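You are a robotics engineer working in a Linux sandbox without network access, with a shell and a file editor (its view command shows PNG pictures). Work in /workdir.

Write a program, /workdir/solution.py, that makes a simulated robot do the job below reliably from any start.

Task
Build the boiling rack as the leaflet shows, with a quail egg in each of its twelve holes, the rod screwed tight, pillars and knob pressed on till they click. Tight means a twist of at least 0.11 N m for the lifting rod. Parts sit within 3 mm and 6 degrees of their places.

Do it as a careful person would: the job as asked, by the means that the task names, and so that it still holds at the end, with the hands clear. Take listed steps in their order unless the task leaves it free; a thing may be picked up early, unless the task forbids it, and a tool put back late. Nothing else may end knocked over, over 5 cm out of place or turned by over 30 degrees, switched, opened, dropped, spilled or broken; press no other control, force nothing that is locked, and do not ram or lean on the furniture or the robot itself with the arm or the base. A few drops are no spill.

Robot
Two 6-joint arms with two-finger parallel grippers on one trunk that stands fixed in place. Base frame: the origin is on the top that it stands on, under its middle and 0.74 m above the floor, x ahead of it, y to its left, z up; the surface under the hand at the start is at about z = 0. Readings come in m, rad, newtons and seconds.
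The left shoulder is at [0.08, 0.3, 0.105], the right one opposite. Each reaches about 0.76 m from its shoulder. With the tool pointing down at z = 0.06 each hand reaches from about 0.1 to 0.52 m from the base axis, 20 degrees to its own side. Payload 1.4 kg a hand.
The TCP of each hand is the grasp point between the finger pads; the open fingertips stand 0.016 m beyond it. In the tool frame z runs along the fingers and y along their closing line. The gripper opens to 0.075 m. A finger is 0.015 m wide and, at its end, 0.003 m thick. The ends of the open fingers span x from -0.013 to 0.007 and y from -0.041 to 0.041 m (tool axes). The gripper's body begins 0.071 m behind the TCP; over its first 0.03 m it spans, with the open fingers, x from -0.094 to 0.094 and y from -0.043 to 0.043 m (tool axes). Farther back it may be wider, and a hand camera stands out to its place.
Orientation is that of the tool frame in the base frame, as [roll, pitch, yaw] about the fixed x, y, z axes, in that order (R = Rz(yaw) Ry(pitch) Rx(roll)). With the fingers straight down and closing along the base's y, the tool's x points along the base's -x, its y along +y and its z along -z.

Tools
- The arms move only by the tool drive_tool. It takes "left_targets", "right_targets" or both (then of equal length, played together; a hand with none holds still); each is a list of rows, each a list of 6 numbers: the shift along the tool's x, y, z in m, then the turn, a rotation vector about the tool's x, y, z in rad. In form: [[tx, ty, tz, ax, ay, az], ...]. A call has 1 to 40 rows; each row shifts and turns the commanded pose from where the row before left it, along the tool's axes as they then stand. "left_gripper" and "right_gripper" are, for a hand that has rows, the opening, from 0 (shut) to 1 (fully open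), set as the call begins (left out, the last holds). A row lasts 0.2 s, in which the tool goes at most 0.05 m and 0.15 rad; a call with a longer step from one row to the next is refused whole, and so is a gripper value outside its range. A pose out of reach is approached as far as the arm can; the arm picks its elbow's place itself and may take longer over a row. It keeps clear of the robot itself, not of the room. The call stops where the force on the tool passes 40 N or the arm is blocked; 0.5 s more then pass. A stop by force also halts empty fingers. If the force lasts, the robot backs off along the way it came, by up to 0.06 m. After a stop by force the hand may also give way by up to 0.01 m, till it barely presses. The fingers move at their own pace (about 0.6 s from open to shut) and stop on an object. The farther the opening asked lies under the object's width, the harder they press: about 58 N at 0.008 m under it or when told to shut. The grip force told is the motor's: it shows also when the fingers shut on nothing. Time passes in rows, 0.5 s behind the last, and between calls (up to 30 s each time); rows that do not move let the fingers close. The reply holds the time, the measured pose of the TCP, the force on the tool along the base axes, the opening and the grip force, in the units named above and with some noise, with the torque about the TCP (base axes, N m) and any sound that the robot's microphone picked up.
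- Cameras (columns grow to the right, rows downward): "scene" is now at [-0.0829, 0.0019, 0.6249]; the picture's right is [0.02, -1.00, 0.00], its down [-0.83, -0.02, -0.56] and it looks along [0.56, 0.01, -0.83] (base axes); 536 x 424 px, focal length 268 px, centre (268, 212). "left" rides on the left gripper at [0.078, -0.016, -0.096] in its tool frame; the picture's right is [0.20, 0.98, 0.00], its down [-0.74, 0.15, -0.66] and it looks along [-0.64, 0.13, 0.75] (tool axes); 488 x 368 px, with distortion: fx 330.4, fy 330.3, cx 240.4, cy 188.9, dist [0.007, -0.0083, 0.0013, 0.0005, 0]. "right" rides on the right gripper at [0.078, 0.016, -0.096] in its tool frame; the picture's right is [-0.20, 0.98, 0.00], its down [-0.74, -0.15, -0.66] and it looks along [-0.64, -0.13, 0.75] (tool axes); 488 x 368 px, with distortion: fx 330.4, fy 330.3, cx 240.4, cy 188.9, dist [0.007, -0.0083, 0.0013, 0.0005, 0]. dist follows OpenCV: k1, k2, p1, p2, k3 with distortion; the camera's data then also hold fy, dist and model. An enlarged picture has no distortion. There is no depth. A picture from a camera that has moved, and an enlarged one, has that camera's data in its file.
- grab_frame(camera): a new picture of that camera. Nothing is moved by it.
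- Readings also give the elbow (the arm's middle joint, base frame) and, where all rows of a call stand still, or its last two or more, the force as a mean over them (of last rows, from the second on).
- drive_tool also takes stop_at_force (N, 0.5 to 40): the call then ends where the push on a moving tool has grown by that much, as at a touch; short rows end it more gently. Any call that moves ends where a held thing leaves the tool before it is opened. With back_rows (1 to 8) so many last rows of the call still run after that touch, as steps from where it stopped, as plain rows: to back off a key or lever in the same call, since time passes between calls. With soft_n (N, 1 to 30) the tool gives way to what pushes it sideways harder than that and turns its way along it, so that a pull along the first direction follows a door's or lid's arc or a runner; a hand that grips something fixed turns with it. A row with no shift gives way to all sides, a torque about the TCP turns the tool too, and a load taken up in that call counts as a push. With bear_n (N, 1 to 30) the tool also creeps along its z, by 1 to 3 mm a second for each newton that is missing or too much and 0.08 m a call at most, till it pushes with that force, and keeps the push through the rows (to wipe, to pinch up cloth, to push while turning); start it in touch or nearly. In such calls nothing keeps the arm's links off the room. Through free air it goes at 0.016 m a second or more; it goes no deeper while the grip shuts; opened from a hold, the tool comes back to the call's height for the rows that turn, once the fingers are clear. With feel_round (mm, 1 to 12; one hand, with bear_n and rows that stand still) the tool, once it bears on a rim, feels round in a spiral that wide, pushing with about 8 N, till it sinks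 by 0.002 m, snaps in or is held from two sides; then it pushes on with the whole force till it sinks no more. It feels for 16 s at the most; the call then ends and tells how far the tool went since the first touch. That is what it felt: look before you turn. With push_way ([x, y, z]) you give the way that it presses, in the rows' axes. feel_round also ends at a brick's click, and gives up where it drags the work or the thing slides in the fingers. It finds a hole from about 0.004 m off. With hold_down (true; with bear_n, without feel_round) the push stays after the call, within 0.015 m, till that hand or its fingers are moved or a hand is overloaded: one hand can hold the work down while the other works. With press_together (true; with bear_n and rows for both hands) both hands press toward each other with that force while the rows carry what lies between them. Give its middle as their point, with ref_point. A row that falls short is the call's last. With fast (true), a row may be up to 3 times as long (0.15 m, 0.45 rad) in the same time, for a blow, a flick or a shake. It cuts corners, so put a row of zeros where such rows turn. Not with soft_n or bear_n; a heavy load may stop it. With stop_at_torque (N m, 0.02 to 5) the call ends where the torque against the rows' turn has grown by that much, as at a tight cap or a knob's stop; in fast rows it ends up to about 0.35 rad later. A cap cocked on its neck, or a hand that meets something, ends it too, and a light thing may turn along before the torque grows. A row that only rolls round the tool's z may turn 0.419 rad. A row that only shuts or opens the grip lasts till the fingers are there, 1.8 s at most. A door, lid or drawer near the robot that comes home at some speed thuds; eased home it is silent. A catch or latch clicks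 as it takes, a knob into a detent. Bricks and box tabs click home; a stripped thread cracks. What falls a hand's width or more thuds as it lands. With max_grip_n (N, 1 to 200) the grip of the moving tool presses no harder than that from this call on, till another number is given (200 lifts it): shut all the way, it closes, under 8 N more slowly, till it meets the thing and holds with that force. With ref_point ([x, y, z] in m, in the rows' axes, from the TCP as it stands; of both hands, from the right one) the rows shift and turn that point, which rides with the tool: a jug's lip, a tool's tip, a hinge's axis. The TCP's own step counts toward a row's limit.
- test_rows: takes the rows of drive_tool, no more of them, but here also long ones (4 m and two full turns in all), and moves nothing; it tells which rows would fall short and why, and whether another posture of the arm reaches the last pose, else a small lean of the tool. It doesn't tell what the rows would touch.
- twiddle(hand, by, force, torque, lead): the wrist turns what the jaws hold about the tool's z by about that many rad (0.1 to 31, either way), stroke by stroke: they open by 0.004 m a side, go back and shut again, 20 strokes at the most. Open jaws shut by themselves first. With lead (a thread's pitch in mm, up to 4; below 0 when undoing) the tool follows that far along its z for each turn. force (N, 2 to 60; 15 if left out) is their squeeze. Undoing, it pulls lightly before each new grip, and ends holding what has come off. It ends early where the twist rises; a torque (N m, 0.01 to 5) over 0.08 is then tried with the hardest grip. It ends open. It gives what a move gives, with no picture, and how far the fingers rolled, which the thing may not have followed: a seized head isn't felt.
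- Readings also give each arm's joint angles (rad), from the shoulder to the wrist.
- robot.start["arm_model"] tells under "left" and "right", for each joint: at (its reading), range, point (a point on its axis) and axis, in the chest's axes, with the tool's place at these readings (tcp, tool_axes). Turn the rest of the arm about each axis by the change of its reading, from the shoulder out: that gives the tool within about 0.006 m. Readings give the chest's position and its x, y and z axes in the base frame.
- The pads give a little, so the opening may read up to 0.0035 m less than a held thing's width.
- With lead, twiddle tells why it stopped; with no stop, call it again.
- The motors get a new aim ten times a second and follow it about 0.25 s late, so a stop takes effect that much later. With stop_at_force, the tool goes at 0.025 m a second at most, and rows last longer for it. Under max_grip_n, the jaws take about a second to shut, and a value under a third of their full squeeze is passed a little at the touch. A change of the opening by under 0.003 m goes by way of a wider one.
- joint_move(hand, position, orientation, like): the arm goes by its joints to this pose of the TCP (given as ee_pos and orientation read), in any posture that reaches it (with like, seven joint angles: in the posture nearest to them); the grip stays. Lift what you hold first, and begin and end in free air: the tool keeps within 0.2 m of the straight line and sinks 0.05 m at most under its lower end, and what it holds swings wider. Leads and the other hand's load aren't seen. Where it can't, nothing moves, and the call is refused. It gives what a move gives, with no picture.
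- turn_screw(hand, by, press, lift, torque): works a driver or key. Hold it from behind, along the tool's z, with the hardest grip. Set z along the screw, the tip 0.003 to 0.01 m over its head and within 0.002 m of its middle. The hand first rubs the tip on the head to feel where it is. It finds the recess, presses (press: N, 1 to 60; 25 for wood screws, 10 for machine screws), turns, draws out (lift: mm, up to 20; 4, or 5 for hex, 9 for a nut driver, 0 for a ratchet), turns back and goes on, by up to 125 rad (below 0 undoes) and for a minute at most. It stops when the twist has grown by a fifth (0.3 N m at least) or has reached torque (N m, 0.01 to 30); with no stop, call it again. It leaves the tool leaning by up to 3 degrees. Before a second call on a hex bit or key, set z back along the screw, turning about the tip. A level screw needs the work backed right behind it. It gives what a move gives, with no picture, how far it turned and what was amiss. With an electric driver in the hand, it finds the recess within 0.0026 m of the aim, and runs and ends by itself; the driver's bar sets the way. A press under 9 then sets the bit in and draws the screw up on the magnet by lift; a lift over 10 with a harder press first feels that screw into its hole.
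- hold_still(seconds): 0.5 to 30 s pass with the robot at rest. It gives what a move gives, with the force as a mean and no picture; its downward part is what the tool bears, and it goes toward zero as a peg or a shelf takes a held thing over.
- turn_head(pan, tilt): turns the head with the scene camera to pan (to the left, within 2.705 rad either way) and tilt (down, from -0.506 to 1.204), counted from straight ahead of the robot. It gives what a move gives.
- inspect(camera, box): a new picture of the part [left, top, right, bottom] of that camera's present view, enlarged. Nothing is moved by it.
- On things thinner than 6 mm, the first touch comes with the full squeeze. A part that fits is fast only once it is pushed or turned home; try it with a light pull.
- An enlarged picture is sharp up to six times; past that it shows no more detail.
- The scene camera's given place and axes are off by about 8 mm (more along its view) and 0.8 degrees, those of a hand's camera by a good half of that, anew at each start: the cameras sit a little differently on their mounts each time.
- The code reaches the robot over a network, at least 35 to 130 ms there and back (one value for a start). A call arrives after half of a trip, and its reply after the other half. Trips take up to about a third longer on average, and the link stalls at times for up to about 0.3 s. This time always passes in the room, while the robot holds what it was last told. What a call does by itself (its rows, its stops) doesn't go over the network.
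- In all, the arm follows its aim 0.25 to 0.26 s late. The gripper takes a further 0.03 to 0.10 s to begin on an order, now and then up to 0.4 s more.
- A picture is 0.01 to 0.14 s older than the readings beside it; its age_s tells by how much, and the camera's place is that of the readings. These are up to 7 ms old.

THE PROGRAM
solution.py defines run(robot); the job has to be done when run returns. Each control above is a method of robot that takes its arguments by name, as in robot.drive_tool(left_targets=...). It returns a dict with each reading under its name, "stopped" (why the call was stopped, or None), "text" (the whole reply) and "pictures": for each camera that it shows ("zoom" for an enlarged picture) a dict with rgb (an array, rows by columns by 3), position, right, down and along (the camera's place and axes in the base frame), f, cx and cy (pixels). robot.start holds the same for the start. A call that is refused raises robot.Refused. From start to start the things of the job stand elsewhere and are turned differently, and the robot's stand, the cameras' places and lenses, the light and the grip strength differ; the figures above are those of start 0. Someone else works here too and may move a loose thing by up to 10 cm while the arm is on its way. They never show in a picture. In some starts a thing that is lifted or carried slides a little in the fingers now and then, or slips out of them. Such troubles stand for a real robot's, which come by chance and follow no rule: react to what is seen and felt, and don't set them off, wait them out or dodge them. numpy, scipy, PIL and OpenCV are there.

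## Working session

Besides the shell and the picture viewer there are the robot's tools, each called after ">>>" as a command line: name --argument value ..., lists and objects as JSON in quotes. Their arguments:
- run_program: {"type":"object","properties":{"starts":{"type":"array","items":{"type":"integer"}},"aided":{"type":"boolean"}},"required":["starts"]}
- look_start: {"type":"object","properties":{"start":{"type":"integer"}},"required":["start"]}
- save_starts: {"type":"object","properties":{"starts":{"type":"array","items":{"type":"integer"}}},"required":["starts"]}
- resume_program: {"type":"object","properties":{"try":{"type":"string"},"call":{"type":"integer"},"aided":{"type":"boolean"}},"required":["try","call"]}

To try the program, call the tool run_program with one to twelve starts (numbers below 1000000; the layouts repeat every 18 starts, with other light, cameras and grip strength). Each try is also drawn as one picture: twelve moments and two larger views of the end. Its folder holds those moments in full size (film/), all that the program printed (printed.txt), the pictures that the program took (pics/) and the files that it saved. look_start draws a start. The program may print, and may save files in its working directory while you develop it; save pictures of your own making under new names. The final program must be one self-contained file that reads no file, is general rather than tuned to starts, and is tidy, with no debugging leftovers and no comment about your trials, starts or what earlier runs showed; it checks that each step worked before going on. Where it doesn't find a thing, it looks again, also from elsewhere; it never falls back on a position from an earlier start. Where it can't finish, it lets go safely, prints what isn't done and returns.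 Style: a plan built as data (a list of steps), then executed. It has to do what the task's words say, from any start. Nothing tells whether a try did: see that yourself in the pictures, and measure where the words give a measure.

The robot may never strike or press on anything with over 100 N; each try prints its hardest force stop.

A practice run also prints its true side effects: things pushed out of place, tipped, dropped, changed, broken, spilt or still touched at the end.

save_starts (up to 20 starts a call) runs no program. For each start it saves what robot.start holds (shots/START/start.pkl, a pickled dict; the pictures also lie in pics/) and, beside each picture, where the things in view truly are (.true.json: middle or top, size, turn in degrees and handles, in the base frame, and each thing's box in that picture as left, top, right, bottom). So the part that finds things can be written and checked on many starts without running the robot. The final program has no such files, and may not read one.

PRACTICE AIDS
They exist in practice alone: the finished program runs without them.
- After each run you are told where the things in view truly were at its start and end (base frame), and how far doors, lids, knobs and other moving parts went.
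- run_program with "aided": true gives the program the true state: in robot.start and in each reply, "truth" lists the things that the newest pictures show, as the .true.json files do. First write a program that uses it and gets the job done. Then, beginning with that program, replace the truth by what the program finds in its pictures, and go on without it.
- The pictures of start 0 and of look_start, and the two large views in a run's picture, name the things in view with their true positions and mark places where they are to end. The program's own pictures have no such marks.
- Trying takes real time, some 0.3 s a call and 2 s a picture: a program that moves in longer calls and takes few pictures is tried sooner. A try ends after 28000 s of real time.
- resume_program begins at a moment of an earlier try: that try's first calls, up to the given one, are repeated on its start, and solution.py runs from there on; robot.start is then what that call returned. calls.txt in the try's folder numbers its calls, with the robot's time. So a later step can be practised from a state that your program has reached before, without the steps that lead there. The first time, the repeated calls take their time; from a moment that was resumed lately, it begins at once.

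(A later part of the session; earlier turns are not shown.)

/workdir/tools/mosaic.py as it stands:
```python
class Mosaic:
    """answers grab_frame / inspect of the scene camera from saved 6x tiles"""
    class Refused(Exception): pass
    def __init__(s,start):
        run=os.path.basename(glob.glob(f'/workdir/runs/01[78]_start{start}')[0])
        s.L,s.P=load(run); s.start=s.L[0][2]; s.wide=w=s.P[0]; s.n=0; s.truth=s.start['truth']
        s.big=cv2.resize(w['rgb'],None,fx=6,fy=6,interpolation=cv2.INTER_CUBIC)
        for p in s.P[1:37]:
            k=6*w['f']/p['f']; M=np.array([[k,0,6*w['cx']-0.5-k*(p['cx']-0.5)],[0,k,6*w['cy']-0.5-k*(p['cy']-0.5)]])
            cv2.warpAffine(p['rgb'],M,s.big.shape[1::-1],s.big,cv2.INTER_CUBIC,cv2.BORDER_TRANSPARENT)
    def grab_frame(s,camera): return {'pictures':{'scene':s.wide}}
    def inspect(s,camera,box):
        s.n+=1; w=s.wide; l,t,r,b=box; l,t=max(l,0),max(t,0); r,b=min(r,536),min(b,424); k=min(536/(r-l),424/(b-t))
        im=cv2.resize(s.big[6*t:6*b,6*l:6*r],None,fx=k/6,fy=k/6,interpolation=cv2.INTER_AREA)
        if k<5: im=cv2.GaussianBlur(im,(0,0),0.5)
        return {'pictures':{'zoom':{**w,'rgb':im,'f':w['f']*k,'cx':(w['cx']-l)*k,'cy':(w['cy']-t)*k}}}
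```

```bash
cd /workdir && cat src/70_*.py
```

```text
# ---------------------------------------------------------------- picking up and carrying

class Grip:
    """How a kind of part is handled. Lengths are given in mm.

    height: where it is pinched, over its foot; depth: that point on the tool's z; gap: the air on each side
    between the open fingers; mouth: how high over its seat it first touches; play: how far off it may be there.
    """

    def __init__(self, height, depth, width, gap, force, mouth, play):
        self.height, self.pinch, self.width, self.force = height * MM, UP * depth * MM, width * MM, force
        self.opening, self.mouth, self.play = (width + 2 * gap) * MM, mouth * MM, play * MM
        self.rise = max(mouth + 10, 22) * MM

    def tool(self, T, yaw, lean):
        return T @ tool_pose(UP * self.height, yaw, lean, self.pinch)


GRIPS = {
    PILLAR: Grip(35, 11.5, 14, 8, 200, 10, 0.8),
    EGG: Grip(19, 9.5, 27, 5, 9, 1, 1.0),
    TIER: Grip(10.5, 9, 24, 8, 200, 10, 1.0),
    ROD: Grip(78, 10, 24, 9, 200, 66, 0.8),
    KNOB: Grip(18.5, 7, 32, 7, 200, 10, 0.8),
}
YAWS = around(24)
LEANS = np.array([0, 6, 12, -8, 18, 24, -16, 30, 36, 42, 48]) * DEG
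LEANS_WHEN_FALLEN = np.outer([90, 75, 62, 54, 48, 42, 36, 28, 20, 105], [-1, 1]).ravel() * DEG
LIFT = 22 * MM  # frees a part from its cup or peg

Carry = namedtuple("Carry", "cost thing arm yaw lean goal", defaults=[None] * 5)


def posture_costs(room, arm, thing, T, lean, rise):
    """For each of YAWS, counted about the thing's axis: how awkward it is to hold it at T so, with this lean."""
    grip, cloud = GRIPS[thing.shape], room.obstacles(but=[thing])
    offset = cloud - apply(T, UP * grip.height)
    cloud = cloud[(offset[:, 2] > -5 * MM) | (norm(offset[:, :2], axis=1) > 0.05)]
    costs = np.full(len(YAWS), np.inf)
    if lean < LEANS.min() and room.base in room.near(T[:3, 3], 0):
        return costs  # the hand's camera would not see the rack
    for i, yaw in enumerate(YAWS):
        poses = [moved(grip.tool(T, yaw, lean), UP * rise * part) for part in (1, 0.5, 0)]
        aside = abs(wrapped(heading(poses[0][:, 1]) - np.pi / 2 - heading(T[:3, 3] - arm.points[0])))
        slant = np.pi - tilt(poses[0])
        high = arm.solve(poses[0]) if aside < 2 and abs(poses[0][2, 1]) < 0.2 and slant < 1.15 else None
        low = None if high is None else arm.solve(poses[-1])
        if low is not None:
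            gap = min(clearance(arm, tool, grip.opening, cloud) for tool in poses)
            leeway = min(arm.leeway(high), arm.leeway(low), (low[2] - 0.3) / 3)
            costs[i] = ((max(0.012 - gap, 0) / 0.0035) ** 2 + room.risk(apply(poses[-1], HAND_CORNERS)) + 1.5 * slant
                        + 12 * max(0.14 - leeway, 0) + 0.2 * aside ** 2 + 2 * arm.reach(T[:3, 3]))
    return costs


def plan_carry(room, thing, goals, rise):
    """The best way to carry a thing to one of the goals."""
    best = Carry(np.inf)
    turns = np.subtract.outer(range(len(YAWS)), range(len(YAWS)))
    barred = np.where((turns % (len(YAWS) // 3) > 0) & (thing.shape is TIER), np.inf, 0)
    for lean in LEANS_WHEN_FALLEN if thing.fallen else LEANS:
        for arm in room.arms:
            least = 2 * min(arm.reach(goal[:3, 3]) for goal in goals) + 1.5 * abs(lean) * (not thing.fallen)
            if least + 2 * arm.reach(thing.middle) > best.cost:
                continue
            taking = posture_costs(room, arm, thing, thing.T, lean, LIFT)
            for goal in goals if taking.min() + least < best.cost else []:
                total = (barred + posture_costs(room, arm, thing, goal, lean, rise)).min(1) + taking
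                if total.min() < best.cost:
                    best = Carry(total.min(), thing, arm, YAWS[total.argmin()], lean, goal)
    dbg("plan", thing.shape.name, thing.middle, best.cost, *([best.arm.name, np.array([best.yaw, best.lean]) / DEG, best.goal[:3, 3]] if best.arm else []))
    return best


def plan_route(room, thing, goal):
    """The next carry on a thing's way to goal. A part that can't go straight there gets a new grip on the table."""
    direct = plan_carry(room, thing, [goal], GRIPS[thing.shape].rise)
    if direct.cost < 5 or thing.shape is TIER:
        return direct
    giver, taker = room.nearer_arm(thing.middle), room.nearer_arm(goal[:3, 3])
    spots = distinct([(-(giver.reach(spot) - 0.28) ** 2 - (taker.reach(spot) - 0.28) ** 2, pose(spot))
                      for spot in room.bare_spots()], 0.05)[:6]
    options = [(direct.cost, direct)]
    if spots and thing.shape in (PILLAR, KNOB):
        stand = plan_carry(room, thing, spots, LIFT)
        onward = plan_carry(room, Thing(thing.shape, stand.goal), [goal], LIFT) if stand.arm else stand
        options.append((stand.cost + onward.cost, stand))
    if spots and thing.fallen:
        inward = [heading(taker.points[0] - spot[:3, 3]) for spot in spots]
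        lay = plan_carry(room, thing, [spot @ lying(thing.shape, bearing + turn) for spot, bearing in
                                       zip(spots[:3], inward) for turn in (-1.4, 1.4)], LIFT)
        options.append((lay.cost + 12, lay))
    return min(options, key=lambda option: option[0])[1]


def see(room, arm, thing, T, span, tip=0.0):
    """The pose of a thing near T, as the hand's camera sees it. tip is how far it may be expected to tilt."""
    shape, middle = thing.shape, Thing(thing.shape, T).middle
    view = arm.look() if shape is TIER else arm.look(middle, max(0.42 * shape.height, shape.radius) + span + 4 * MM)
    covers = room.covers(middle, but=[thing])
    if shape is TIER:
        T = plate_guesses(view, T, 0.02)[0] if span > 10 * MM else T
        T = Fit([view], shape, T, slack(0.01, 0.01, 0.05, 0.1), covers, 4 * MM).T
        fit = Fit([view], shape, T, slack(0.01, 0.01, 0.05, 0.1), covers, 1 * MM)
    else:
        fit = locate(view, shape, T, span, slack(span, span, tip * (shape is not EGG), 0.09 * (tilt(T) > 1)), covers)
    dbg("see", shape.name, "share", fit.share, fit.count, "agree", fit.agreement(), "off", between(T, fit.T) * [1e3, 1e3, 1e3, 57.3, 57.3, 57.3], "pinch", apply(inv(arm.T) @ fit.T, UP * GRIPS[shape].height) / MM)
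    if fit.share < 0.4 or fit.count < 25:
        raise Trouble(f"the {shape.name} isn't where it should be")
    if shape is EGG and thing.speckles:
        T, agreement = thing.speckles.match(view, fit.T)
        T, agreement = thing.speckles.match(view, Fit([view], EGG, T, slack(span, span), covers, 0.6 * MM).T)
        dbg("speckles", tilt(T) / DEG, agreement)
        return T if agreement > 0.5 else fit.T
    if shape is EGG and span < 5 * MM:
        thing.speckles = Speckles(view, fit.T)
    return fit.T


def close_in(room, arm, thing, seen, tolerance):
    """Centres the open fingers on a thing that was seen at this pose. Returns its pose as last seen."""
    grip = GRIPS[thing.shape]
    for tries in range(12):
        seen = see(room, arm, thing, seen, 4 * MM)
        shift = apply(seen, UP * grip.height) - apply(arm.T, grip.pinch)
        dbg("pick error", shift @ arm.T[:3, :3] / MM)
        if np.all(abs(shift @ arm.T[:3, :3]) < np.array(tolerance) * MM * (1 + tries / 10)):
            return seen
        arm.nudge(shift)
    raise Trouble(f"the fingers can't be centred on the {thing.shape.name}")


def grasp(room, arm, thing, seen, tolerance):
    thing.T = close_in(room, arm, thing, seen, tolerance)
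    arm.rest(4, opening=0, max_grip_n=GRIPS[thing.shape].force)
    dbg("gripped", arm.width / MM, arm.read("finger_force"))
    arm.load = thing
    thing.attach(arm)


def approach(room, arm, thing, yaw, lean):
    """Brings the open fingers round a thing, after a look at it from above. Returns its pose as seen."""
    grip = GRIPS[thing.shape]
    for other in room.arms:
        if other is not arm:
            park(room, other)
    above = UP * (0.018 if thing.shape is ROD else thing.shape.height - grip.height + 0.03)
    q = arm.solve_leaning(moved(grip.tool(thing.T, yaw, lean), above))
    if q is None:
        raise Trouble(f"the {thing.shape.name} is out of reach")
    travel(room, arm, q, grip.opening + 0.015)
    seen = see(room, arm, thing, thing.T, 14 * MM)
    arm.glide(grip.tool(seen, yaw, lean), opening=grip.opening)
    return seen


def pick(room, arm, thing, yaw, lean):
    thing.speckles = None
    seen = approach(room, arm, thing, yaw, lean)
    grasp(room, arm, thing, seen, (1.5, 0.6 if thing.shape is EGG else 0.9, 1.3))
    thing.taken_from = thing.T
    arm.glide(moved(arm.T, UP * LIFT))
    see_load(room, arm)


def holds(arm):
    return arm.load is not None and arm.width > GRIPS[arm.load.shape].width - 7 * MM


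def see_load(room, arm):
    """Measures how the held part sits in the fingers."""
    if not holds(arm):
        raise Trouble(f"the {arm.load.shape.name} isn't in the hand")
    arm.load.T = see(room, arm, arm.load, arm.load.T, 4 * MM, 0.02)


def carry(room, arm, goal, rise):
    """Takes the held part to this height over goal."""
    thing = arm.load
    up = thing.local[:3, 2]
    lean, yaw = np.arctan2(-up[0], -up[2]), heading(thing.local[1]) - np.pi / 2
    costs = posture_costs(room, arm, thing, goal @ pose(turn=UP * yaw), lean, rise)
    every = len(YAWS) // 3 if thing.shape is TIER else 1
    for turn in YAWS[::every][np.argsort(costs[::every])][:np.sum(costs[::every] < 14)]:
        q = arm.solve(moved(goal @ pose(turn=UP * turn), UP * rise) @ inv(thing.local), 0.02)
        if q is not None:
            travel(room, arm, q)
            return see_load(room, arm)
    raise Trouble(f"the {thing.shape.name} can't be brought to its place as it is held")


def release(arm, carrier=None):
    thing, arm.load = arm.load, None
    thing.attach(carrier)
    arm.rest(3, opening=GRIPS[thing.shape].opening)


def draw_back(arm, rise):
    path = [arm.solve_leaning(moved(arm.T, UP * rise * part)) for part in (0.3, 0.6, 1)]
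    arm.drive([q for q in path if q is not None], 0.015)


def set_down(room, arm, goal):
    """Sets the held part on the table."""
    thing = arm.load
    carry(room, arm, goal, LIFT)
    righted = moved(thing.T, goal[:3, 3] - thing.T[:3, 3], np.cross(thing.T[:3, 2], goal[:3, 2]))
    arm.glide(moved(righted, -UP * 3 * MM) @ inv(thing.local), 0.006)
    release(arm)
    thing.T = moved(goal, (thing.T[:3, 3] - goal[:3, 3]) * [1, 1, 0])
    draw_back(arm, 0.04)


# ---------------------------------------------------------------- fitting parts to the rack

def track_rack(room, arm, rough=False):
    """Notes where the rack stands, by the hand's camera. Returns the motion that sets the hand's pose right."""
    view = arm.look()
    told, before = view.T, room.base.T
    if not sight_plate(room, arm, room.top_plate, view, rough):
        raise Trouble("the rack isn't where it was")
    room.base.T = levelled(told @ inv(view.T) @ before, BASE_TOP)
    return room.base.T @ inv(before) @ view.T @ inv(told)


def off_seat(room, arm, seat):
    """The shift and turn that would take the held part to its seat, a pose in the base's frame."""
    thing = arm.load
    if not holds(arm):
        raise Trouble(f"the {thing.shape.name} isn't in the hand")
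    T = room.see_plate(thing) if thing.shape is TIER else track_rack(room, arm) @ thing.T
    goal = room.base.T @ seat
    spin = wrapped(3 * (heading(goal[:, 0]) - heading(T[:, 0]))) / 3 * (thing.shape is TIER)
    return goal[:3, 3] - T[:3, 3], np.cross(T[:3, 2], UP) + UP * spin


def line_up(room, arm, seat):
    """Brings the held part upright and just over the mouth of its seat. Returns the air that is left."""
    thing, grip = arm.load, GRIPS[arm.load.shape]
    for tries in range(20):
        shift, turn = off_seat(room, arm, seat)
        aside, air, ease = norm(shift[:2]), -shift[2] - grip.mouth, 1 + tries / 15
        dbg("line up", shift[:2] / MM, "air", air / MM, "turn", turn / DEG)
        straight = norm(turn) < (0.7 if thing.shape is TIER else 1.6) * DEG * ease
        if straight and aside < grip.play * ease and air < 5 * MM:
            return air
        shift[2] = np.clip(air, 2 * MM + min(aside / 2, 2 * MM), 4 * MM) - air
        if not straight or norm(shift) > 5 * MM:
            arm.glide(moved(thing.T, shift, turn) @ inv(thing.local))
        else:
            arm.nudge(shift)
    raise Trouble(f"the {thing.shape.name} can't be lined up")


def set_in(room, arm, seat):
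    """Sets the held part into the mouth of its seat, shaking it a little. Returns how far it has yet to sink."""
    grip = GRIPS[arm.load.shape]
    inside = max(grip.mouth - 3 * MM, 1.2 * MM)
    for attempt in range(5):
        depth = line_up(room, arm, seat) + arm.slop + 1.5 * MM
        arm.step(arm.T[:3, 3] - arm.pose_at(arm.aim)[:3, 3] - UP * depth, [UP * 3 * MM, *(0.7 * SHIVER)])
        for _ in range(3):
            shift, turn = off_seat(room, arm, seat)
            dbg("set in", shift / MM, "turn", turn / DEG, "lag", arm.lag / MM, "slop", arm.slop / MM)
            if -shift[2] < inside:
                return -shift[2]
            arm.step(shift * [1, 1, 0] - UP * 2.5 * MM, (0.8 + 0.15 * attempt) * SHIVER)
        arm.glide(moved(arm.T, UP * 6 * MM))
        see_load(room, arm)
    raise Trouble(f"the {arm.load.shape.name} doesn't go into its place")


def leave(room, arm, seat):
    """Lets go of a part that sits in its seat."""
    thing = arm.load
    release(arm, room.base)
    seen, thing.local = thing.T, seat
    seen = see(room, arm, thing, seen, 4 * MM)
    dbg("LEFT", thing.shape.name, between(track_rack(room, arm) @ seen, thing.T)[:3] / MM, dbg_truth(room, thing.middle))


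def press_on(room, arm, seat):
    """Presses the held part home till it clicks."""
    arm.sounds = []
    for push in [set_in(room, arm, seat)] + [5 * MM] * 9:
        if arm.heard("snap", "click"):
            break
        arm.step(-UP * push, 0.3 * SHIVER[3:])
        dbg("press", arm.read("ft_force"), arm.lag / MM)
    arm.relax()
    if not arm.heard("snap", "click"):
        raise Trouble(f"the {arm.load.shape.name} doesn't click")
    dbg("PRESSED", *[x * 1000 for x in off_seat(room, arm, seat)])
    leave(room, arm, seat)
    draw_back(arm, 0.035)


def lay_egg(room, arm, seat):
    """Stands the held egg in its hole, and sets it right again if it leans when let go."""
    egg = arm.load
    for tries in range(4):
        set_in(room, arm, seat)
        release(arm, room.base)
        seen, egg.local = egg.T, seat
        seen = see(room, arm, egg, seen, 4 * MM)
        dbg("EGG LEFT", tilt(seen) / DEG, dbg_truth(room, egg.middle, "fresh"))
        if tilt(seen) < (3.8 + 0.4 * tries) * DEG or tries == 3:
            return draw_back(arm, 0.035)
        grasp(room, arm, egg, seen, (2, 1.5, 2))
        arm.glide(moved(arm.T, UP * 6 * MM))
        see_load(room, arm)


def lay_tier(room, arm, seat):
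    """Lowers the held tier over the pillars' pins."""
    left = set_in(room, arm, seat)
    for _ in range(4):
        arm.step(-UP * max(left, 2 * MM), 0.5 * SHIVER)
        shift, turn = off_seat(room, arm, seat)
        left = -shift[2]
        dbg("TIER", shift / MM, turn / DEG)
        if left < 1.5 * MM and norm(turn[:2]) < 1.2 * DEG:
            leave(room, arm, seat)
            return draw_back(arm, 0.03)
    raise Trouble("the upper tier doesn't sink onto the pillars")


def set_rod(room, arm, seat):
    """Slides the held rod down through the hub, onto the stud."""
    left = set_in(room, arm, seat)
    for _ in range(14):
        arm.step(-UP * np.clip(left - THREAD, 3 * MM, 10 * MM), 0.3 * SHIVER)
        left = -off_seat(room, arm, seat)[0][2]
        dbg("rod left", left / MM, "lag", arm.lag / MM, "slop", arm.slop / MM)
        if left < THREAD + 1.2 * MM:
            arm.relax()
            release(arm, room.base)
            return arm.rest(opening=0.06)
        if arm.lag > arm.slop + 18 * MM:
            break
    arm.glide(moved(arm.T, UP * (GRIPS[ROD].rise - left)), 0.006)
    raise Trouble("the rod sticks on its way down")


# ---------------------------------------------------------------- screwing the rod tight

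def plan_stroke(room, rod):
    """The longest clockwise stroke on the rod: the arm, its yaw at the start, its lean and the angle."""
    best = (0,)
    for lean in LEANS:
        for arm in room.arms:
            easy = posture_costs(room, arm, rod, moved(rod.T, -UP * 4 * MM), lean, 12 * MM) < 3.5 + 1.5 * abs(lean)
            for first in range(len(YAWS)):
                steps = np.argmin(np.roll(easy, -first - 1)[::-1]) - 1
                merit = steps * (1 - abs(lean)) * (1 - arm.reach(rod.middle))
                if merit > best[0]:
                    best = merit, arm, YAWS[first], lean, steps * YAWS[1]
    if not best[0]:
        raise Trouble("no hand can turn the rod")
    dbg("stroke", best[1].name, np.array(best[2:]) / DEG)
    return best[1:]


def swing(arm, start, centre, angles, **options):
    """Swings the tool from the pose start through these angles, round the upright through centre."""
    path = [arm.solve(turned_about(centre, angle) @ start, 0.005) for angle in angles]
    if any(q is None for q in path):
        raise Trouble(f"the {arm.name} hand can't reach round the rod")
    return arm.drive(path, **options)


def twist(arm):
    """The torque against a clockwise turn about the upright, from the wrist's last joint."""
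    return arm.read("torque") @ arm.T[:3, 2] / arm.T[2, 2]


def stroke(room, arm, span, twists):
    """Turns the held rod by span, bearing down on it. Tells whether it got tight.

    The last part of the thread goes in short turns. The rod is tight once the twist has grown well past
    what the task asks and the whole rack begins to follow, which takes more than that.
    """
    centre, start = arm.load.middle, moved(arm.T, -UP * (arm.slop + 4 * MM))
    left = -off_seat(room, arm, pose())[0][2]
    angles = -np.linspace(0, span, round(span / (7.5 * DEG)) + 1)
    free = 1 + int(np.sum(-angles[1:] < (left - 0.3 * MM) / PITCH * 2 * np.pi))
    if not swing(arm, start, centre, angles[:free], **({"stop_at_torque": 0.25} if free > 1 else {})):
        return False
    twists += [twist(arm)] * (free > 2)
    dbg("STROKE left", left / MM, "free", free, "twist", twist(arm), "force", arm.read("ft_force"))
    for angle in angles[free:]:
        before = room.base.T
        swing(arm, start, centre, [angle])
        track_rack(room, arm, rough=True)
        follows = between(before, room.base.T)[5] < -2 * DEG
        growth = twist(arm) - np.median(twists)
        dbg("fine", angle / DEG, "twist", twist(arm), "growth", growth, "rack", between(before, room.base.T)[5] / DEG, "lag", arm.lag / MM)
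        if follows and (growth > 1.3 * TIGHT or arm.lag > arm.slop + 16 * MM) or growth > 3.5 * TIGHT:
            return True
        start = moved(start, -UP * 5 * MM * follows)
    return False


def screw_tight(room):
    rod, grip = room.all_of(ROD)[0], GRIPS[ROD]
    rod.T = pose(rod.T[:3, 3])
    arm, yaw, lean, span = plan_stroke(room, rod)
    seen, twists = approach(room, arm, rod, yaw, lean), [0.1]
    for _ in range(int(2 * THREAD / PITCH * 2 * np.pi / span)):
        grasp(room, arm, rod, seen, (2, 1.3, 2.5))
        tight = stroke(room, arm, span, twists)
        arm.relax()
        release(arm, room.base)
        if tight:
            collar = apply(track_rack(room, arm) @ see(room, arm, rod, pose(rod.T[:3, 3]), 4 * MM), UP * grip.height)
            rod.T = levelled(pose(collar), BASE_TOP)
            dbg("TIGHT", rod.local[:3, 3] / MM, arm.sounds)
            return arm.rest(opening=0.06)
        seen = pose(apply(rod.T, UP * grip.height) - UP * grip.height)
        start = grip.tool(seen, yaw, lean)
        back = wrapped(heading(arm.T[:, 1]) - heading(start[:, 1]) + span / 2) - span / 2
        swing(arm, start, seen[:3, 3], np.linspace(back, 0, int(abs(back) / 0.14) + 2)[1:])
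    raise Trouble("the rod doesn't get tight")
```

```bash
cd /workdir && cat tools/cases.py tools/sub.py tools/build.sh tools/brief.py; ls tools exp; cat tools/logwrap.py
```

```text
exec(open('/workdir/tools/dev.py').read())
class _A(Arm):
    def __init__(s,side,T,w): s.side,s._T,s._w=side,T,w
    T=property(lambda s:s._T); width=property(lambda s:s._w)
def covers_of(c): return [Thing(globals()[d[0]],d[1]).cover() if len(d)==2 else _A(*d).cover() for d in c['covers']]
def cases(pattern,key='case',want=lambda c:True):
    for d in sorted(glob.glob(f'/workdir/runs/{pattern}*')):
        L=pickle.load(open(d+'/log.pkl','rb'))
        fs=[f for f in sorted(glob.glob(d+'/pics/*.png'),key=lambda f:int(os.path.basename(f).split('_')[0])) if not os.path.basename(f).startswith('000')]
        calls=[i for i,l in enumerate(L) if i and l[2]['pictures']]
        for i,f in zip(calls,fs[len(fs)-len(calls):]):
            name,k,r=L[i]
            if key in r:
                c=dict(r[key],id=f"{d.split('start')[-1]}:{i}",cam=k['camera'],truth=r.get('truth'))
                if want(c):
                    p=dict(next(iter(r['pictures'].values())),rgb=cv2.imread(f)[:,:,::-1].copy())
                    c['view']=View(k['camera'],p,c['viewT']); c['shape']=globals()[c['shape']]
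                    yield c
def sub(fn,a,b,n=1):
    fn='/workdir/'+(fn if '/' in fn else 'src/'+[f for f in __import__('os').listdir('/workdir/src') if f.startswith(fn)][0])
    s=open(fn).read(); assert a in s,(fn,a); open(fn,'w').write(s.replace(a,b) if n==0 else s.replace(a,b,n))
def cut(fn,a,b,new):
    fn='/workdir/'+(fn if '/' in fn else 'src/'+[f for f in __import__('os').listdir('/workdir/src') if f.startswith(fn)][0])
    s=open(fn).read(); i=s.index(a); j=s.index(b,i+1) if b else len(s); open(fn,'w').write(s[:i]+new+s[j:])
#!/bin/bash
# build.sh            -> clean solution.py (dbg lines stripped)
# build.sh dev [exp]  -> with logging wrapper (and an experiment that overrides run)
cd /workdir
if [ "$1" = dev ]; then cat src/[0-9]*.py $2 tools/logwrap.py > solution.py; else cat src/[0-9]*.py | grep -v '^\s*dbg(' > solution.py; fi
python3 -m py_compile solution.py && wc -l solution.py
import sys,re,glob
for d in sorted(glob.glob(f'/workdir/runs/{sys.argv[1]}*'),key=lambda d:int(d.split('start')[-1])):
    L=open(d+'/printed.txt').read().split('\n'); print('==',d.split('/')[-1],[l for l in L if l.startswith('real')])
    eggs=[];tr=''
    for i,l in enumerate(L):
        if 'TRUTH fresh' in l: tr=l.split('LEAN')[-1].strip()
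        if 'EGG LEFT' in l: eggs.append('%.1f/%s'%(float(l.split('EGG LEFT')[1].split()[0]),tr))
        if 'MOUNTED egg' in l: eggs.append('|')
        if re.search(r'Trouble|Not done|Error|Traceback|aren.t clear|REFOUND|TIGHT|CHECK|  File',l) or (l.startswith('   [') and 'snap' not in l) or re.search(r'travel.*cost ([2-9]|\d\d)',l): print('  ',re.sub(r'\s+',' ',l)[:int(sys.argv[2]) if len(sys.argv)>2 else 170])
    print('   eggs',' '.join(eggs))
exp:
e1.py
e10.py
e11.py
e12.py
e2.py
e3.py
e4.py
e5.py
e6.py
e7.py
e8.py
e9.py
lib0.py

tools:
brief.py
build.sh
cases.py
changes.py
data0.py
dev.py
dry.py
embed.py
fit0.py
kin0.py
logwrap.py
mont.py
mosaic.py
pic.py
refine.py
replay.py
show.sh
stats.py
sub.py
survey.py
truthroom.py


# ---- development only
import pickle as _pickle, time as _time, traceback as _tb
np.set_printoptions(suppress=True, precision=2, linewidth=200)
class _Logged:
    def __init__(self, robot):
        self._robot, self.start, self.Refused, self.log = robot, robot.start, robot.Refused, []
        self.truth = robot.start.get("truth")
        self.log.append(("start", {}, robot.start))
    def __getattr__(self, name):
        def call(**k):
            r = getattr(self._robot, name)(**k)
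            d = dict(r); d["pictures"] = {c: {a: b for a, b in p.items() if a != "rgb"} for c, p in r.get("pictures", {}).items()}
            self.log.append((name, k, d))
            self.truth = r.get("truth") or self.truth
            odd = [l for l in r["text"].split("\n") if not l.startswith(("t:", "left_", "right_", "chest", "head", "taken", "left joints allow", "right joints allow")) and "an f, cx" not in l]
            if odd: print(f"   [{len(self.log)-1} {name}]", " | ".join(odd)[:400])
            return r
        return call
_run = run
def run(robot):
    global _R
    _R = r = _Logged(robot); t = _time.time(); c = _time.process_time()
    try:
        _run(r)
    except Exception:
        print(_tb.format_exc())
    _pickle.dump(r.log, open("log.pkl", "wb"))
    print("real", round(_time.time() - t), "cpu", round(_time.process_time() - c), "calls", len(r.log) - 1)
    print(" " * 3000)
def dbg(*a):
    print(f"  {len(_R.log)-1}:", *[round(float(x), 3) if isinstance(x, (float, np.floating)) else x for x in a])
import io as _io, base64 as _b64, zlib as _zlib
_SHAPES = {k: v for k, v in list(globals().items()) if isinstance(v, (Turned, Plate))}
_CLASSES = {k: v for k, v in list(globals().items()) if isinstance(v, type) and v.__module__ == Room.__module__}
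class _P(_pickle.Pickler):
    def persistent_id(self, o):
        if isinstance(o, _Logged): return "robot"
        if isinstance(o, (Turned, Plate)): return next(k for k, v in _SHAPES.items() if v is o)
        if isinstance(o, type) and _CLASSES.get(o.__name__) is o: return o.__name__
def dbg_save(room, extra=None):
    for k in ("smooth", "blueness", "greyness", "edge_maps", "wood"): room.wide.__dict__.pop(k, None)
    for t in room.things: t.last_seen = None
    f = _io.BytesIO(); _P(f).dump((room, extra))
    open(f"state_{len(_R.log) - 1}.bin", "wb").write(_zlib.compress(f.getvalue()))
def dbg_load(robot):
    class U(_pickle.Unpickler):
        def persistent_load(s, k): return robot if k == "robot" else globals()[k]
    room, extra = U(_io.BytesIO(_zlib.decompress(_b64.b64decode(_STATE)))).load()
    now = robot.start
    robot.start = _pickle.loads(_zlib.decompress(_b64.b64decode(_START)))
    robot.log[0] = ("start", {}, robot.start)
    for arm in room.arms:
        arm.__dict__ = {**Arm(robot, arm.name).__dict__, **arm.__dict__}
    room.__dict__ = {**Room(robot).__dict__, **room.__dict__}
    return room, extra
def dbg_truth(room, point, name=""):
    ts = [t for t in _R.truth or [] if name in t["name"]]
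    if ts:
        t = min(ts, key=lambda t: norm(np.array(t["centre"]) - point))
        extra = ""
        if "fresh" in t["name"]:
            a = abs(t["tilt"] - 90) * DEG; b = np.arange(0, 40) * DEG; lean = np.hypot(a, b)
            extra = "LEAN %.0f" % (lean[np.argmin(abs(34 * np.cos(lean) + 27 * (np.sin(a) + np.sin(b)) - np.diff(t["foot_top_z"])[0] / MM))] / DEG)
        dbg("TRUTH", t["name"], t["centre"], "yaw", t["yaw"], "tilt", t.get("tilt"), t.get("foot_top_z"), extra)
def dbg_force(arm, tag):
    dbg(tag, "F", arm.read("ft_force"), "M", arm.read("torque"), "pos", arm.T[:3, 3] / MM, "lag", between(arm.T, arm.pose_at(arm.aim)) * [1e3, 1e3, 1e3, 57.3, 57.3, 57.3], "w", arm.width / MM)
def _name(shape): return next(k for k, v in _SHAPES.items() if v is shape)
_tc, _ac, _locate, _sight = Thing.cover, Arm.cover, locate, sight_plate
def _thing_cover(self, *a):
    f = _tc(self, *a); f.desc = (_name(self.shape), self.T); return f
def _arm_cover(self, *a):
    f = _ac(self, *a); f.desc = (self.side, self.T, self.width); return f
Thing.cover, Arm.cover = _thing_cover, _arm_cover
def locate(view, shape, T, span, give, covers=(), **k):
    fit = _locate(view, shape, T, span, give, covers, **k)
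    _R.log[-1][2]["case"] = dict(viewT=view.T, shape=_name(shape), T=T, span=span, give=give, covers=[c.desc for c in covers], fitT=fit.T)
    if fit.outlines: _R.log[-1][2]["fit"] = fit.pixels(fit.T).astype(np.float32), fit.matched
    return fit
def sight_plate(room, arm, plate, view, rough=False):
    _R.log[-1][2]["plate"] = dict(viewT=view.T, shape=_name(plate.shape), T=plate.T, rough=rough, covers=[c.desc for c in room.covers(plate.middle, but=[plate])])
    return _sight(room, arm, plate, view, rough)
```

```bash
cd /workdir && cat tools/dry.py tools/show.sh tools/pic.py tools/changes.py; du -sh runs; df -h . | tail -1
```

```text
# crude offline run of the plan: perfect arms and perfect sight, on rooms found by tools/survey.py
exec(open('/workdir/tools/dev.py').read()); exec(open('/workdir/tools/mosaic.py').read())
import time,traceback
np.set_printoptions(precision=2)
QUIET=('line up','pick error','gripped','set in','press','PRESSED','LEFT','EGG LEFT','TIER','rod left','MOUNTED','saved','STROKE left','fine','TIGHT')
VERB=os.environ.get('V')
def dbg(*a):
    if a[0] in QUIET or (a[0]=='plan' and not VERB): return
    print("  ",*[round(float(x),2) if isinstance(x,(float,np.floating)) else x for x in a])
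def dbg_truth(*a): pass
def load_room(s):
    rb=Mosaic(s)
    class U(pickle.Unpickler):
        def persistent_load(self,k): return rb if k=='robot' else globals()[k]
    return U(open(f'/tmp/room{s}.pkl','rb')).load()
def drive(self,path,stride=0.045,opening=None,**o):
    r=self.reply=dict(self.reply)
    for q in path:
        if self.leeway(q)<0: print('   LIMIT',self.name,q)
    if len(path): self.aim=np.array(path[-1],float)
    q=np.zeros(7); q[JOINTS]=self.aim; r[self.name+'_joint angles']=q
    if opening is not None:
        self.opening=opening
        if opening==0: opening=GRIPS[min([t for t in ROOM.things if t.shape in GRIPS],key=lambda t:norm(apply(t.T,UP*GRIPS[t.shape].height)-apply(self.T,GRIPS[t.shape].pinch))).shape].width-2*MM
        r[self.name+'_width']=opening
    self.sounds.append('snap'); return True
Arm.drive=drive
def see(room,arm,thing,T,span,tip=0): return T
def track_rack(room,arm,rough=False): return np.eye(4)
Room.see_plate=lambda self,p:p.T
_stroke=stroke; N=[0]
def stroke(room,arm,span,tw):
    start=arm.T; swing(arm,moved(start,-UP*(arm.slop+4*MM)),arm.load.middle,-np.linspace(0,span,9)); swing(arm,moved(start,-UP*MM),arm.load.middle,[-span]); N[0]+=1; return N[0]%4==0
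_pick=pick
def pick(room,arm,thing,yaw,lean): _pick(room,arm,thing,yaw,lean)
_choose=choose
def choose(room,shape,seat):
    w=_choose(room,shape,seat); print(f'{shape.name[0]}{w.arm.name[0].upper()}{w.lean/DEG:.0f}:{w.cost:.1f}{"*" if norm(w.goal-room.base.T@seat)>1e-6 else ""}',end=' '); return w
if __name__=='__main__':
  for s in map(int,sys.argv[1:]):
    ROOM=room=load_room(s); t0=time.time(); print('START',s)
    for a in room.arms: a.calibrated=True; a.drive([PARKED])
    for words,action,args in PLAN[1:]:
        try: action(room,*args)
        except Trouble as e: print('\nTROUBLE',words,e); break
        except Exception: traceback.print_exc(); break
    print('\ncpu',round(time.time()-t0))
#!/bin/bash
# show.sh RUN FROM TO : log lines between two call numbers
awk -v a=$2 -v b=$3 '{ if (match($0,/^ +\[?[0-9]+[: ]/)) { s=substr($0,RSTART,RLENGTH); gsub(/[^0-9]/,"",s); n=s+0 } if (n>=a && n<=b) print }' /workdir/runs/$1/printed.txt | grep -v "${4:-candidate}" | tr -s ' ' | cut -c1-${5:-175}
# pic.py COLS SCALE RUN START:CALL ... : the pictures taken at these calls
import sys,glob,pickle,os,cv2,numpy as np
cols,scale,run=int(sys.argv[1]),float(sys.argv[2]),sys.argv[3]; cache={}; ims=[]
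def files(s):
    if s not in cache:
        d=f'/workdir/runs/{run}_start{s}'; L=pickle.load(open(d+'/log.pkl','rb'))
        fs=[f for f in sorted(glob.glob(d+'/pics/*.png'),key=lambda f:int(os.path.basename(f).split('_')[0])) if not os.path.basename(f).startswith('000')]
        calls=[i for i,l in enumerate(L) if i and l[2]['pictures']]; cache[s]=dict(zip(calls,fs[len(fs)-len(calls):])),L
    return cache[s]
for a in sys.argv[4:]:
    s,c=a.rstrip('r').split(':'); F,L=files(s); c=max(k for k in F if k<=int(c)); im=cv2.resize(cv2.imread(F[c]),None,fx=scale,fy=scale,interpolation=cv2.INTER_AREA if scale<1 else cv2.INTER_CUBIC)
    if 'fit' in L[c][2] and not a.endswith('r'):
        for p,ok in zip(*L[c][2]['fit']): cv2.circle(im,tuple(np.round(((p+.5)*scale-.5)*8).astype(int)),6,(0,255,0) if ok else (255,0,255),-1,cv2.LINE_AA,3)
    cv2.putText(im,f'{s}:{c}',(4,14),0,0.5,(0,255,255),1); ims.append(im)
h=max(i.shape[0] for i in ims);w=max(i.shape[1] for i in ims); W=np.zeros((h*((len(ims)+cols-1)//cols),w*cols,3),np.uint8)
for k,im in enumerate(ims): W[k//cols*h:k//cols*h+im.shape[0],k%cols*w:k%cols*w+im.shape[1]]=im
cv2.imwrite('/tmp/m.png',W)
# changes.py RUN : what the truth shows to have moved while no hand was at it
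import sys,glob,pickle,numpy as np
for d in sorted(glob.glob(f'/workdir/runs/{sys.argv[1]}*')):
    L=pickle.load(open(d+'/log.pkl','rb')); known=[]; print('==',d.split('/')[-1]); last=L[0][2]; out=[]
    for i,l in enumerate(L):
        if 'left_ee_pos' in l[2]: last=l[2]
        hands=np.array([last['left_ee_pos'],last['right_ee_pos']]); shut=[last['left_finger_force']>3,last['right_finger_force']>3]
        for t in l[2].get('truth') or []:
            c=np.array(t['centre']); held=any(np.linalg.norm(h-c)<0.035 and s for h,s in zip(hands,shut))
            same=[k for k in known if k['name']==t['name'] and np.linalg.norm(np.array(k['centre'])-c)<(0.012 if 'fresh' in t['name'] or 'pillar' in t['name'] or 'support' in t['name'] else 0.15)]
            if same:
                k=min(same,key=lambda k:np.linalg.norm(np.array(k['centre'])-c)); known.remove(k); dc=(c-k['centre'])*1000; dy=(t['yaw']-k['yaw']+180)%360-180
                if not held and not k['held'] and (abs(dc).max()>1.5 or abs(dy)>2.5 or abs(t.get('tilt',0)-k.get('tilt',0))>1): out.append(f"{k['i']}-{i} {t['name'].split()[-1]} {(c*1000).round().astype(int).tolist()} d{dc.round().astype(int).tolist()} yaw{dy:+.0f} tilt {k.get('tilt')}>{t.get('tilt')}")
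            if not held: known.append({**t,'i':i,'held':held})
    print('\n'.join(out[:int(sys.argv[2]) if len(sys.argv)>2 else 14]),len(out))
1.8G	runs
/dev/vda        252G  3.3G   78G   5% /
```

```bash
cd /workdir && python3 tools/brief.py 019 230; cat tools/dev.py; grep -n "robot's body" runs/019_start36/printed.txt | head
```

```text
== 019_start36 ['real 1690 cpu 122 calls 735']
    90: travel right option 16 cost 8.665
    [338 drive_tool] left hand out of reach, approached as far as the arm can: row 3 (row 3: the arm would meet the robot's body; short by 0.007 m and 0.0 rad)
    [451 drive_tool] stopped in row 14 (left hand): the torque grew by the amount asked; the commanded pose is now the measured one
    [458 drive_tool] stopped in row 18 (left hand): the torque grew by the amount asked; the commanded pose is now the measured one
    564: TIGHT [ 0.57 -0.1 0. ] ['snap']
    654: travel right option 16 cost 2.357
    [687 drive_tool] left hand out of reach, approached as far as the arm can: row 2 (row 2: the arm would meet the robot's body; short by 0.011 m and 0.0 rad)
   eggs 1.0/1 | 0.8/1 | 1.2/0 | 2.4/3 | 0.5/0 | 0.7/0 | 2.3/4 | 1.4/2 | 2.6/1 | 1.8/3 | 1.5/2 | 0.5/1 |
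== 019_start37 ['real 986 cpu 248 calls 491']
   Trouble in the step 'stand six eggs in the base': the egg can't be brought to its place as it is held
    336: REFOUND base [ 1.33 0.42 0. -0. -0. -120.23]
    340: REFOUND upper tier [-0.02 -0.02 0. 0. 0. 0. ]
   Trouble in the step 'stand six eggs in the base': the egg can't be brought to its place as it is held
    375: REFOUND base [-0.09 0. 0. 0. 0. 0. ]
    379: REFOUND upper tier [ 0. 0. 0. 0. 0. -0.]
   Trouble in the step 'stand six eggs in the base': the egg can't be brought to its place as it is held
    412: REFOUND base [ 0.05 -0. 0. 0. 0. -0. ]
    416: REFOUND upper tier [-0.01 -0.01 0. 0. 0. -0. ]
   Trouble in the step 'stand six eggs in the base': the egg can't be brought to its place as it is held
    451: REFOUND base [-0.01 0. 0. 0. 0. -0. ]
    455: REFOUND upper tier [0.04 0.01 0. 0. 0. 0.01]
   Trouble in the step 'stand six eggs in the base': the egg can't be brought to its place as it is held
   Not done: stand six eggs in the base
   Not done: lay the upper tier on the pillars
   Not done: set the rod through the hub
   Not done: screw the rod tight
   Not done: stand six eggs in the upper tier
   Not done: press the knob onto the rod
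   eggs 
== 019_start41 ['real 2797 cpu 562 calls 1145']
   Trouble in the step 'lay the upper tier on the pillars': the head camera doesn't find the base
    487: REFOUND base [-1.21 -0.97 0. 0. 0. -0.06]
    [671 drive_tool] stopped in row 13 (right hand): the torque grew by the amount asked; the commanded pose is now the measured one
    [696 drive_tool] stopped in row 3 (right hand): the torque grew by the amount asked; the commanded pose is now the measured one
    [712 drive_tool] stopped in row 3 (right hand): the torque grew by the amount asked; the commanded pose is now the measured one
    [730 drive_tool] stopped in row 3 (right hand): the torque grew by the amount asked; the commanded pose is now the measured one
    858: TIGHT [ 0.43 -0.69 0. ] ['snap']
   Trouble in the step 'stand six eggs in the upper tier': the egg isn't where it should be
    944: REFOUND upper tier [-0.65 0.37 0. 0. 0. 0.02]
   Trouble in the step 'stand six eggs in the upper tier': the egg isn't where it should be
    1019: REFOUND upper tier [-1.27 -0.68 0. 0. 0. -0.02]
   Trouble in the step 'stand six eggs in the upper tier': the egg isn't where it should be
    1055: REFOUND upper tier [-0.15 0.14 0. 0. 0. 0.03]
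   eggs 0.5/0 | 0.7/0 | 0.4/3 | 0.3/4 | 1.3/1 | 11.6/0 1.3/2 | 0.7/0 | 1.0/2 | 1.6/0 | 1.9/4 | 0.4/3 | 1.9/1 |
== 019_start43 ['real 2082 cpu 189 calls 924']
   Trouble in the step 'look the table over': the left hand's camera doesn't find the plates
   Trouble in the step 'stand six eggs in the base': the egg isn't where it should be
    405: REFOUND base [ 0.18 -1.17 0. 0. 0. -0.13]
    409: REFOUND upper tier [ 0.05 0.02 0. 0. 0. -0. ]
   Trouble in the step 'set the rod through the hub': the rod isn't where it should be
    509: REFOUND upper tier [ 0.39 0.55 0. 0. 0. -0.06]
    [588 drive_tool] stopped in row 3 (right hand): the torque grew by the amount asked; the commanded pose is now the measured one
    [597 drive_tool] stopped in row 3 (right hand): the torque grew by the amount asked; the commanded pose is now the measured one
    [674 drive_tool] stopped in row 8 (right hand): the torque grew by the amount asked; the commanded pose is now the measured one
    752: TIGHT [-0.05 0.58 0. ] ['snap']
   eggs 1.1/0 | 3.5/3 | 1.2/0 | 0.5/0 | 0.7/1 | 0.7/0 | 1.1/0 | 0.1/1 | 2.3/1 | 1.9/3 | 0.4/1 |
import sys,glob,pickle,os
import numpy as np, cv2
_src=''.join(open(f).read() for f in sorted(glob.glob('/workdir/src/[0-9]*.py')))
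open('/tmp/sol_all.py','w').write(_src)
exec(compile(_src,'/tmp/sol_all.py','exec'))
np.set_printoptions(suppress=True,precision=3,linewidth=200)
def load(run):
    L=pickle.load(open(f'/workdir/runs/{run}/log.pkl','rb'))
    fs=[f for f in sorted(glob.glob(f'/workdir/runs/{run}/pics/*.png'),key=lambda f:int(os.path.basename(f).split('_')[0])) if not os.path.basename(f).startswith('000')]
    out=[];last=L[0][2]
    n=sum(len(l[2]['pictures']) for l in L[1:]); fs=fs[len(fs)-n:]
    for call,(name,k,r,*_) in enumerate(L[1:],1):
        if 'left_ee_pos' in r: last=r
        for c,p in r['pictures'].items():
            p=dict(p); p['file']=fs[len(out)]; p['rgb']=cv2.imread(p['file'])[:,:,::-1].copy(); p['cam']=k['camera']; p['call']=call; p['zoom']=c=='zoom'; p['read']=last; p['truth']=r.get('truth'); p['name']=os.path.basename(p['file'])[:-4]
            out.append(p)
    return L,out
def draw(fit,size=420,pad=14):
    ims=[];i=0
    for o in fit.outlines:
        u=o.pixels(fit.T); m=fit.matched[i:i+len(u)]; i+=len(u)
        c=(u.min(0)+u.max(0))/2; h=(u.max(0)-u.min(0)).max()/2+pad; s=size/2/h
        im=cv2.warpAffine(o.view.rgb,np.array([[s,0,size/2-s*c[0]],[0,s,size/2-s*c[1]]]),(size,size),flags=cv2.INTER_CUBIC)
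        for p,ok in zip((u-c)*s+size/2,m): cv2.circle(im,tuple(np.round(p*8).astype(int)),6,(0,255,0) if ok else (255,0,255),-1,cv2.LINE_AA,3)
        ims.append(im)
    return ims
def sheet(ims,cols,fn='/tmp/m.png'):
    h=max(i.shape[0] for i in ims);w=max(i.shape[1] for i in ims); W=np.zeros((h*((len(ims)+cols-1)//cols),w*cols,3),np.uint8)
    for k,im in enumerate(ims): W[k//cols*h:k//cols*h+im.shape[0],k%cols*w:k%cols*w+im.shape[1]]=im
    cv2.imwrite(fn,W[:,:,::-1])
def dbg(*a): print("  ",*[round(float(x),3) if isinstance(x,(float,np.floating)) else x for x in a])
import zlib,io
class FakeRobot:
    def __init__(s,start): s.start=start
def state(run,call=None):
    fs=sorted(glob.glob(f'/workdir/runs/{run}/**/state_*.bin',recursive=True),key=lambda f:int(f.split('_')[-1][:-4]))
    f=[f for f in fs if call is None or int(f.split('_')[-1][:-4])<=call][-1]
    L=pickle.load(open(f'/workdir/runs/{run}/log.pkl','rb')); rb=FakeRobot(L[0][2])
    class U(pickle.Unpickler):
        def persistent_load(s,k): return rb if k=='robot' else globals()[k]
    return U(io.BytesIO(zlib.decompress(open(f,'rb').read()))).load()[0]
class Replay:
    """plays the logged replies back in order, so that the program can be rerun offline"""
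    class Refused(Exception): pass
    def __init__(s,run,first=0):
        s.L,P=load(run); s.start=s.L[0][2]; s.i=first; it=iter(P)
        for name,k,r,*_ in s.L[1:]:
            for c in r['pictures']: r['pictures'][c]=next(it)
    def __getattr__(s,name):
        def call(**k):
            s.i+=1
            if s.i>=len(s.L) or s.L[s.i][0]!=name: raise SystemExit(f'replay ends at {s.i}: {name}')
            return s.L[s.i][2]
        return call
def dbg_save(*a): pass
if os.path.exists('/tmp/m.png'): os.remove('/tmp/m.png')
261:   [338 drive_tool] left hand out of reach, approached as far as the arm can: row 3 (row 3: the arm would meet the robot's body; short by 0.007 m and 0.0 rad)
567:   [687 drive_tool] left hand out of reach, approached as far as the arm can: row 2 (row 2: the arm would meet the robot's body; short by 0.011 m and 0.0 rad)
```

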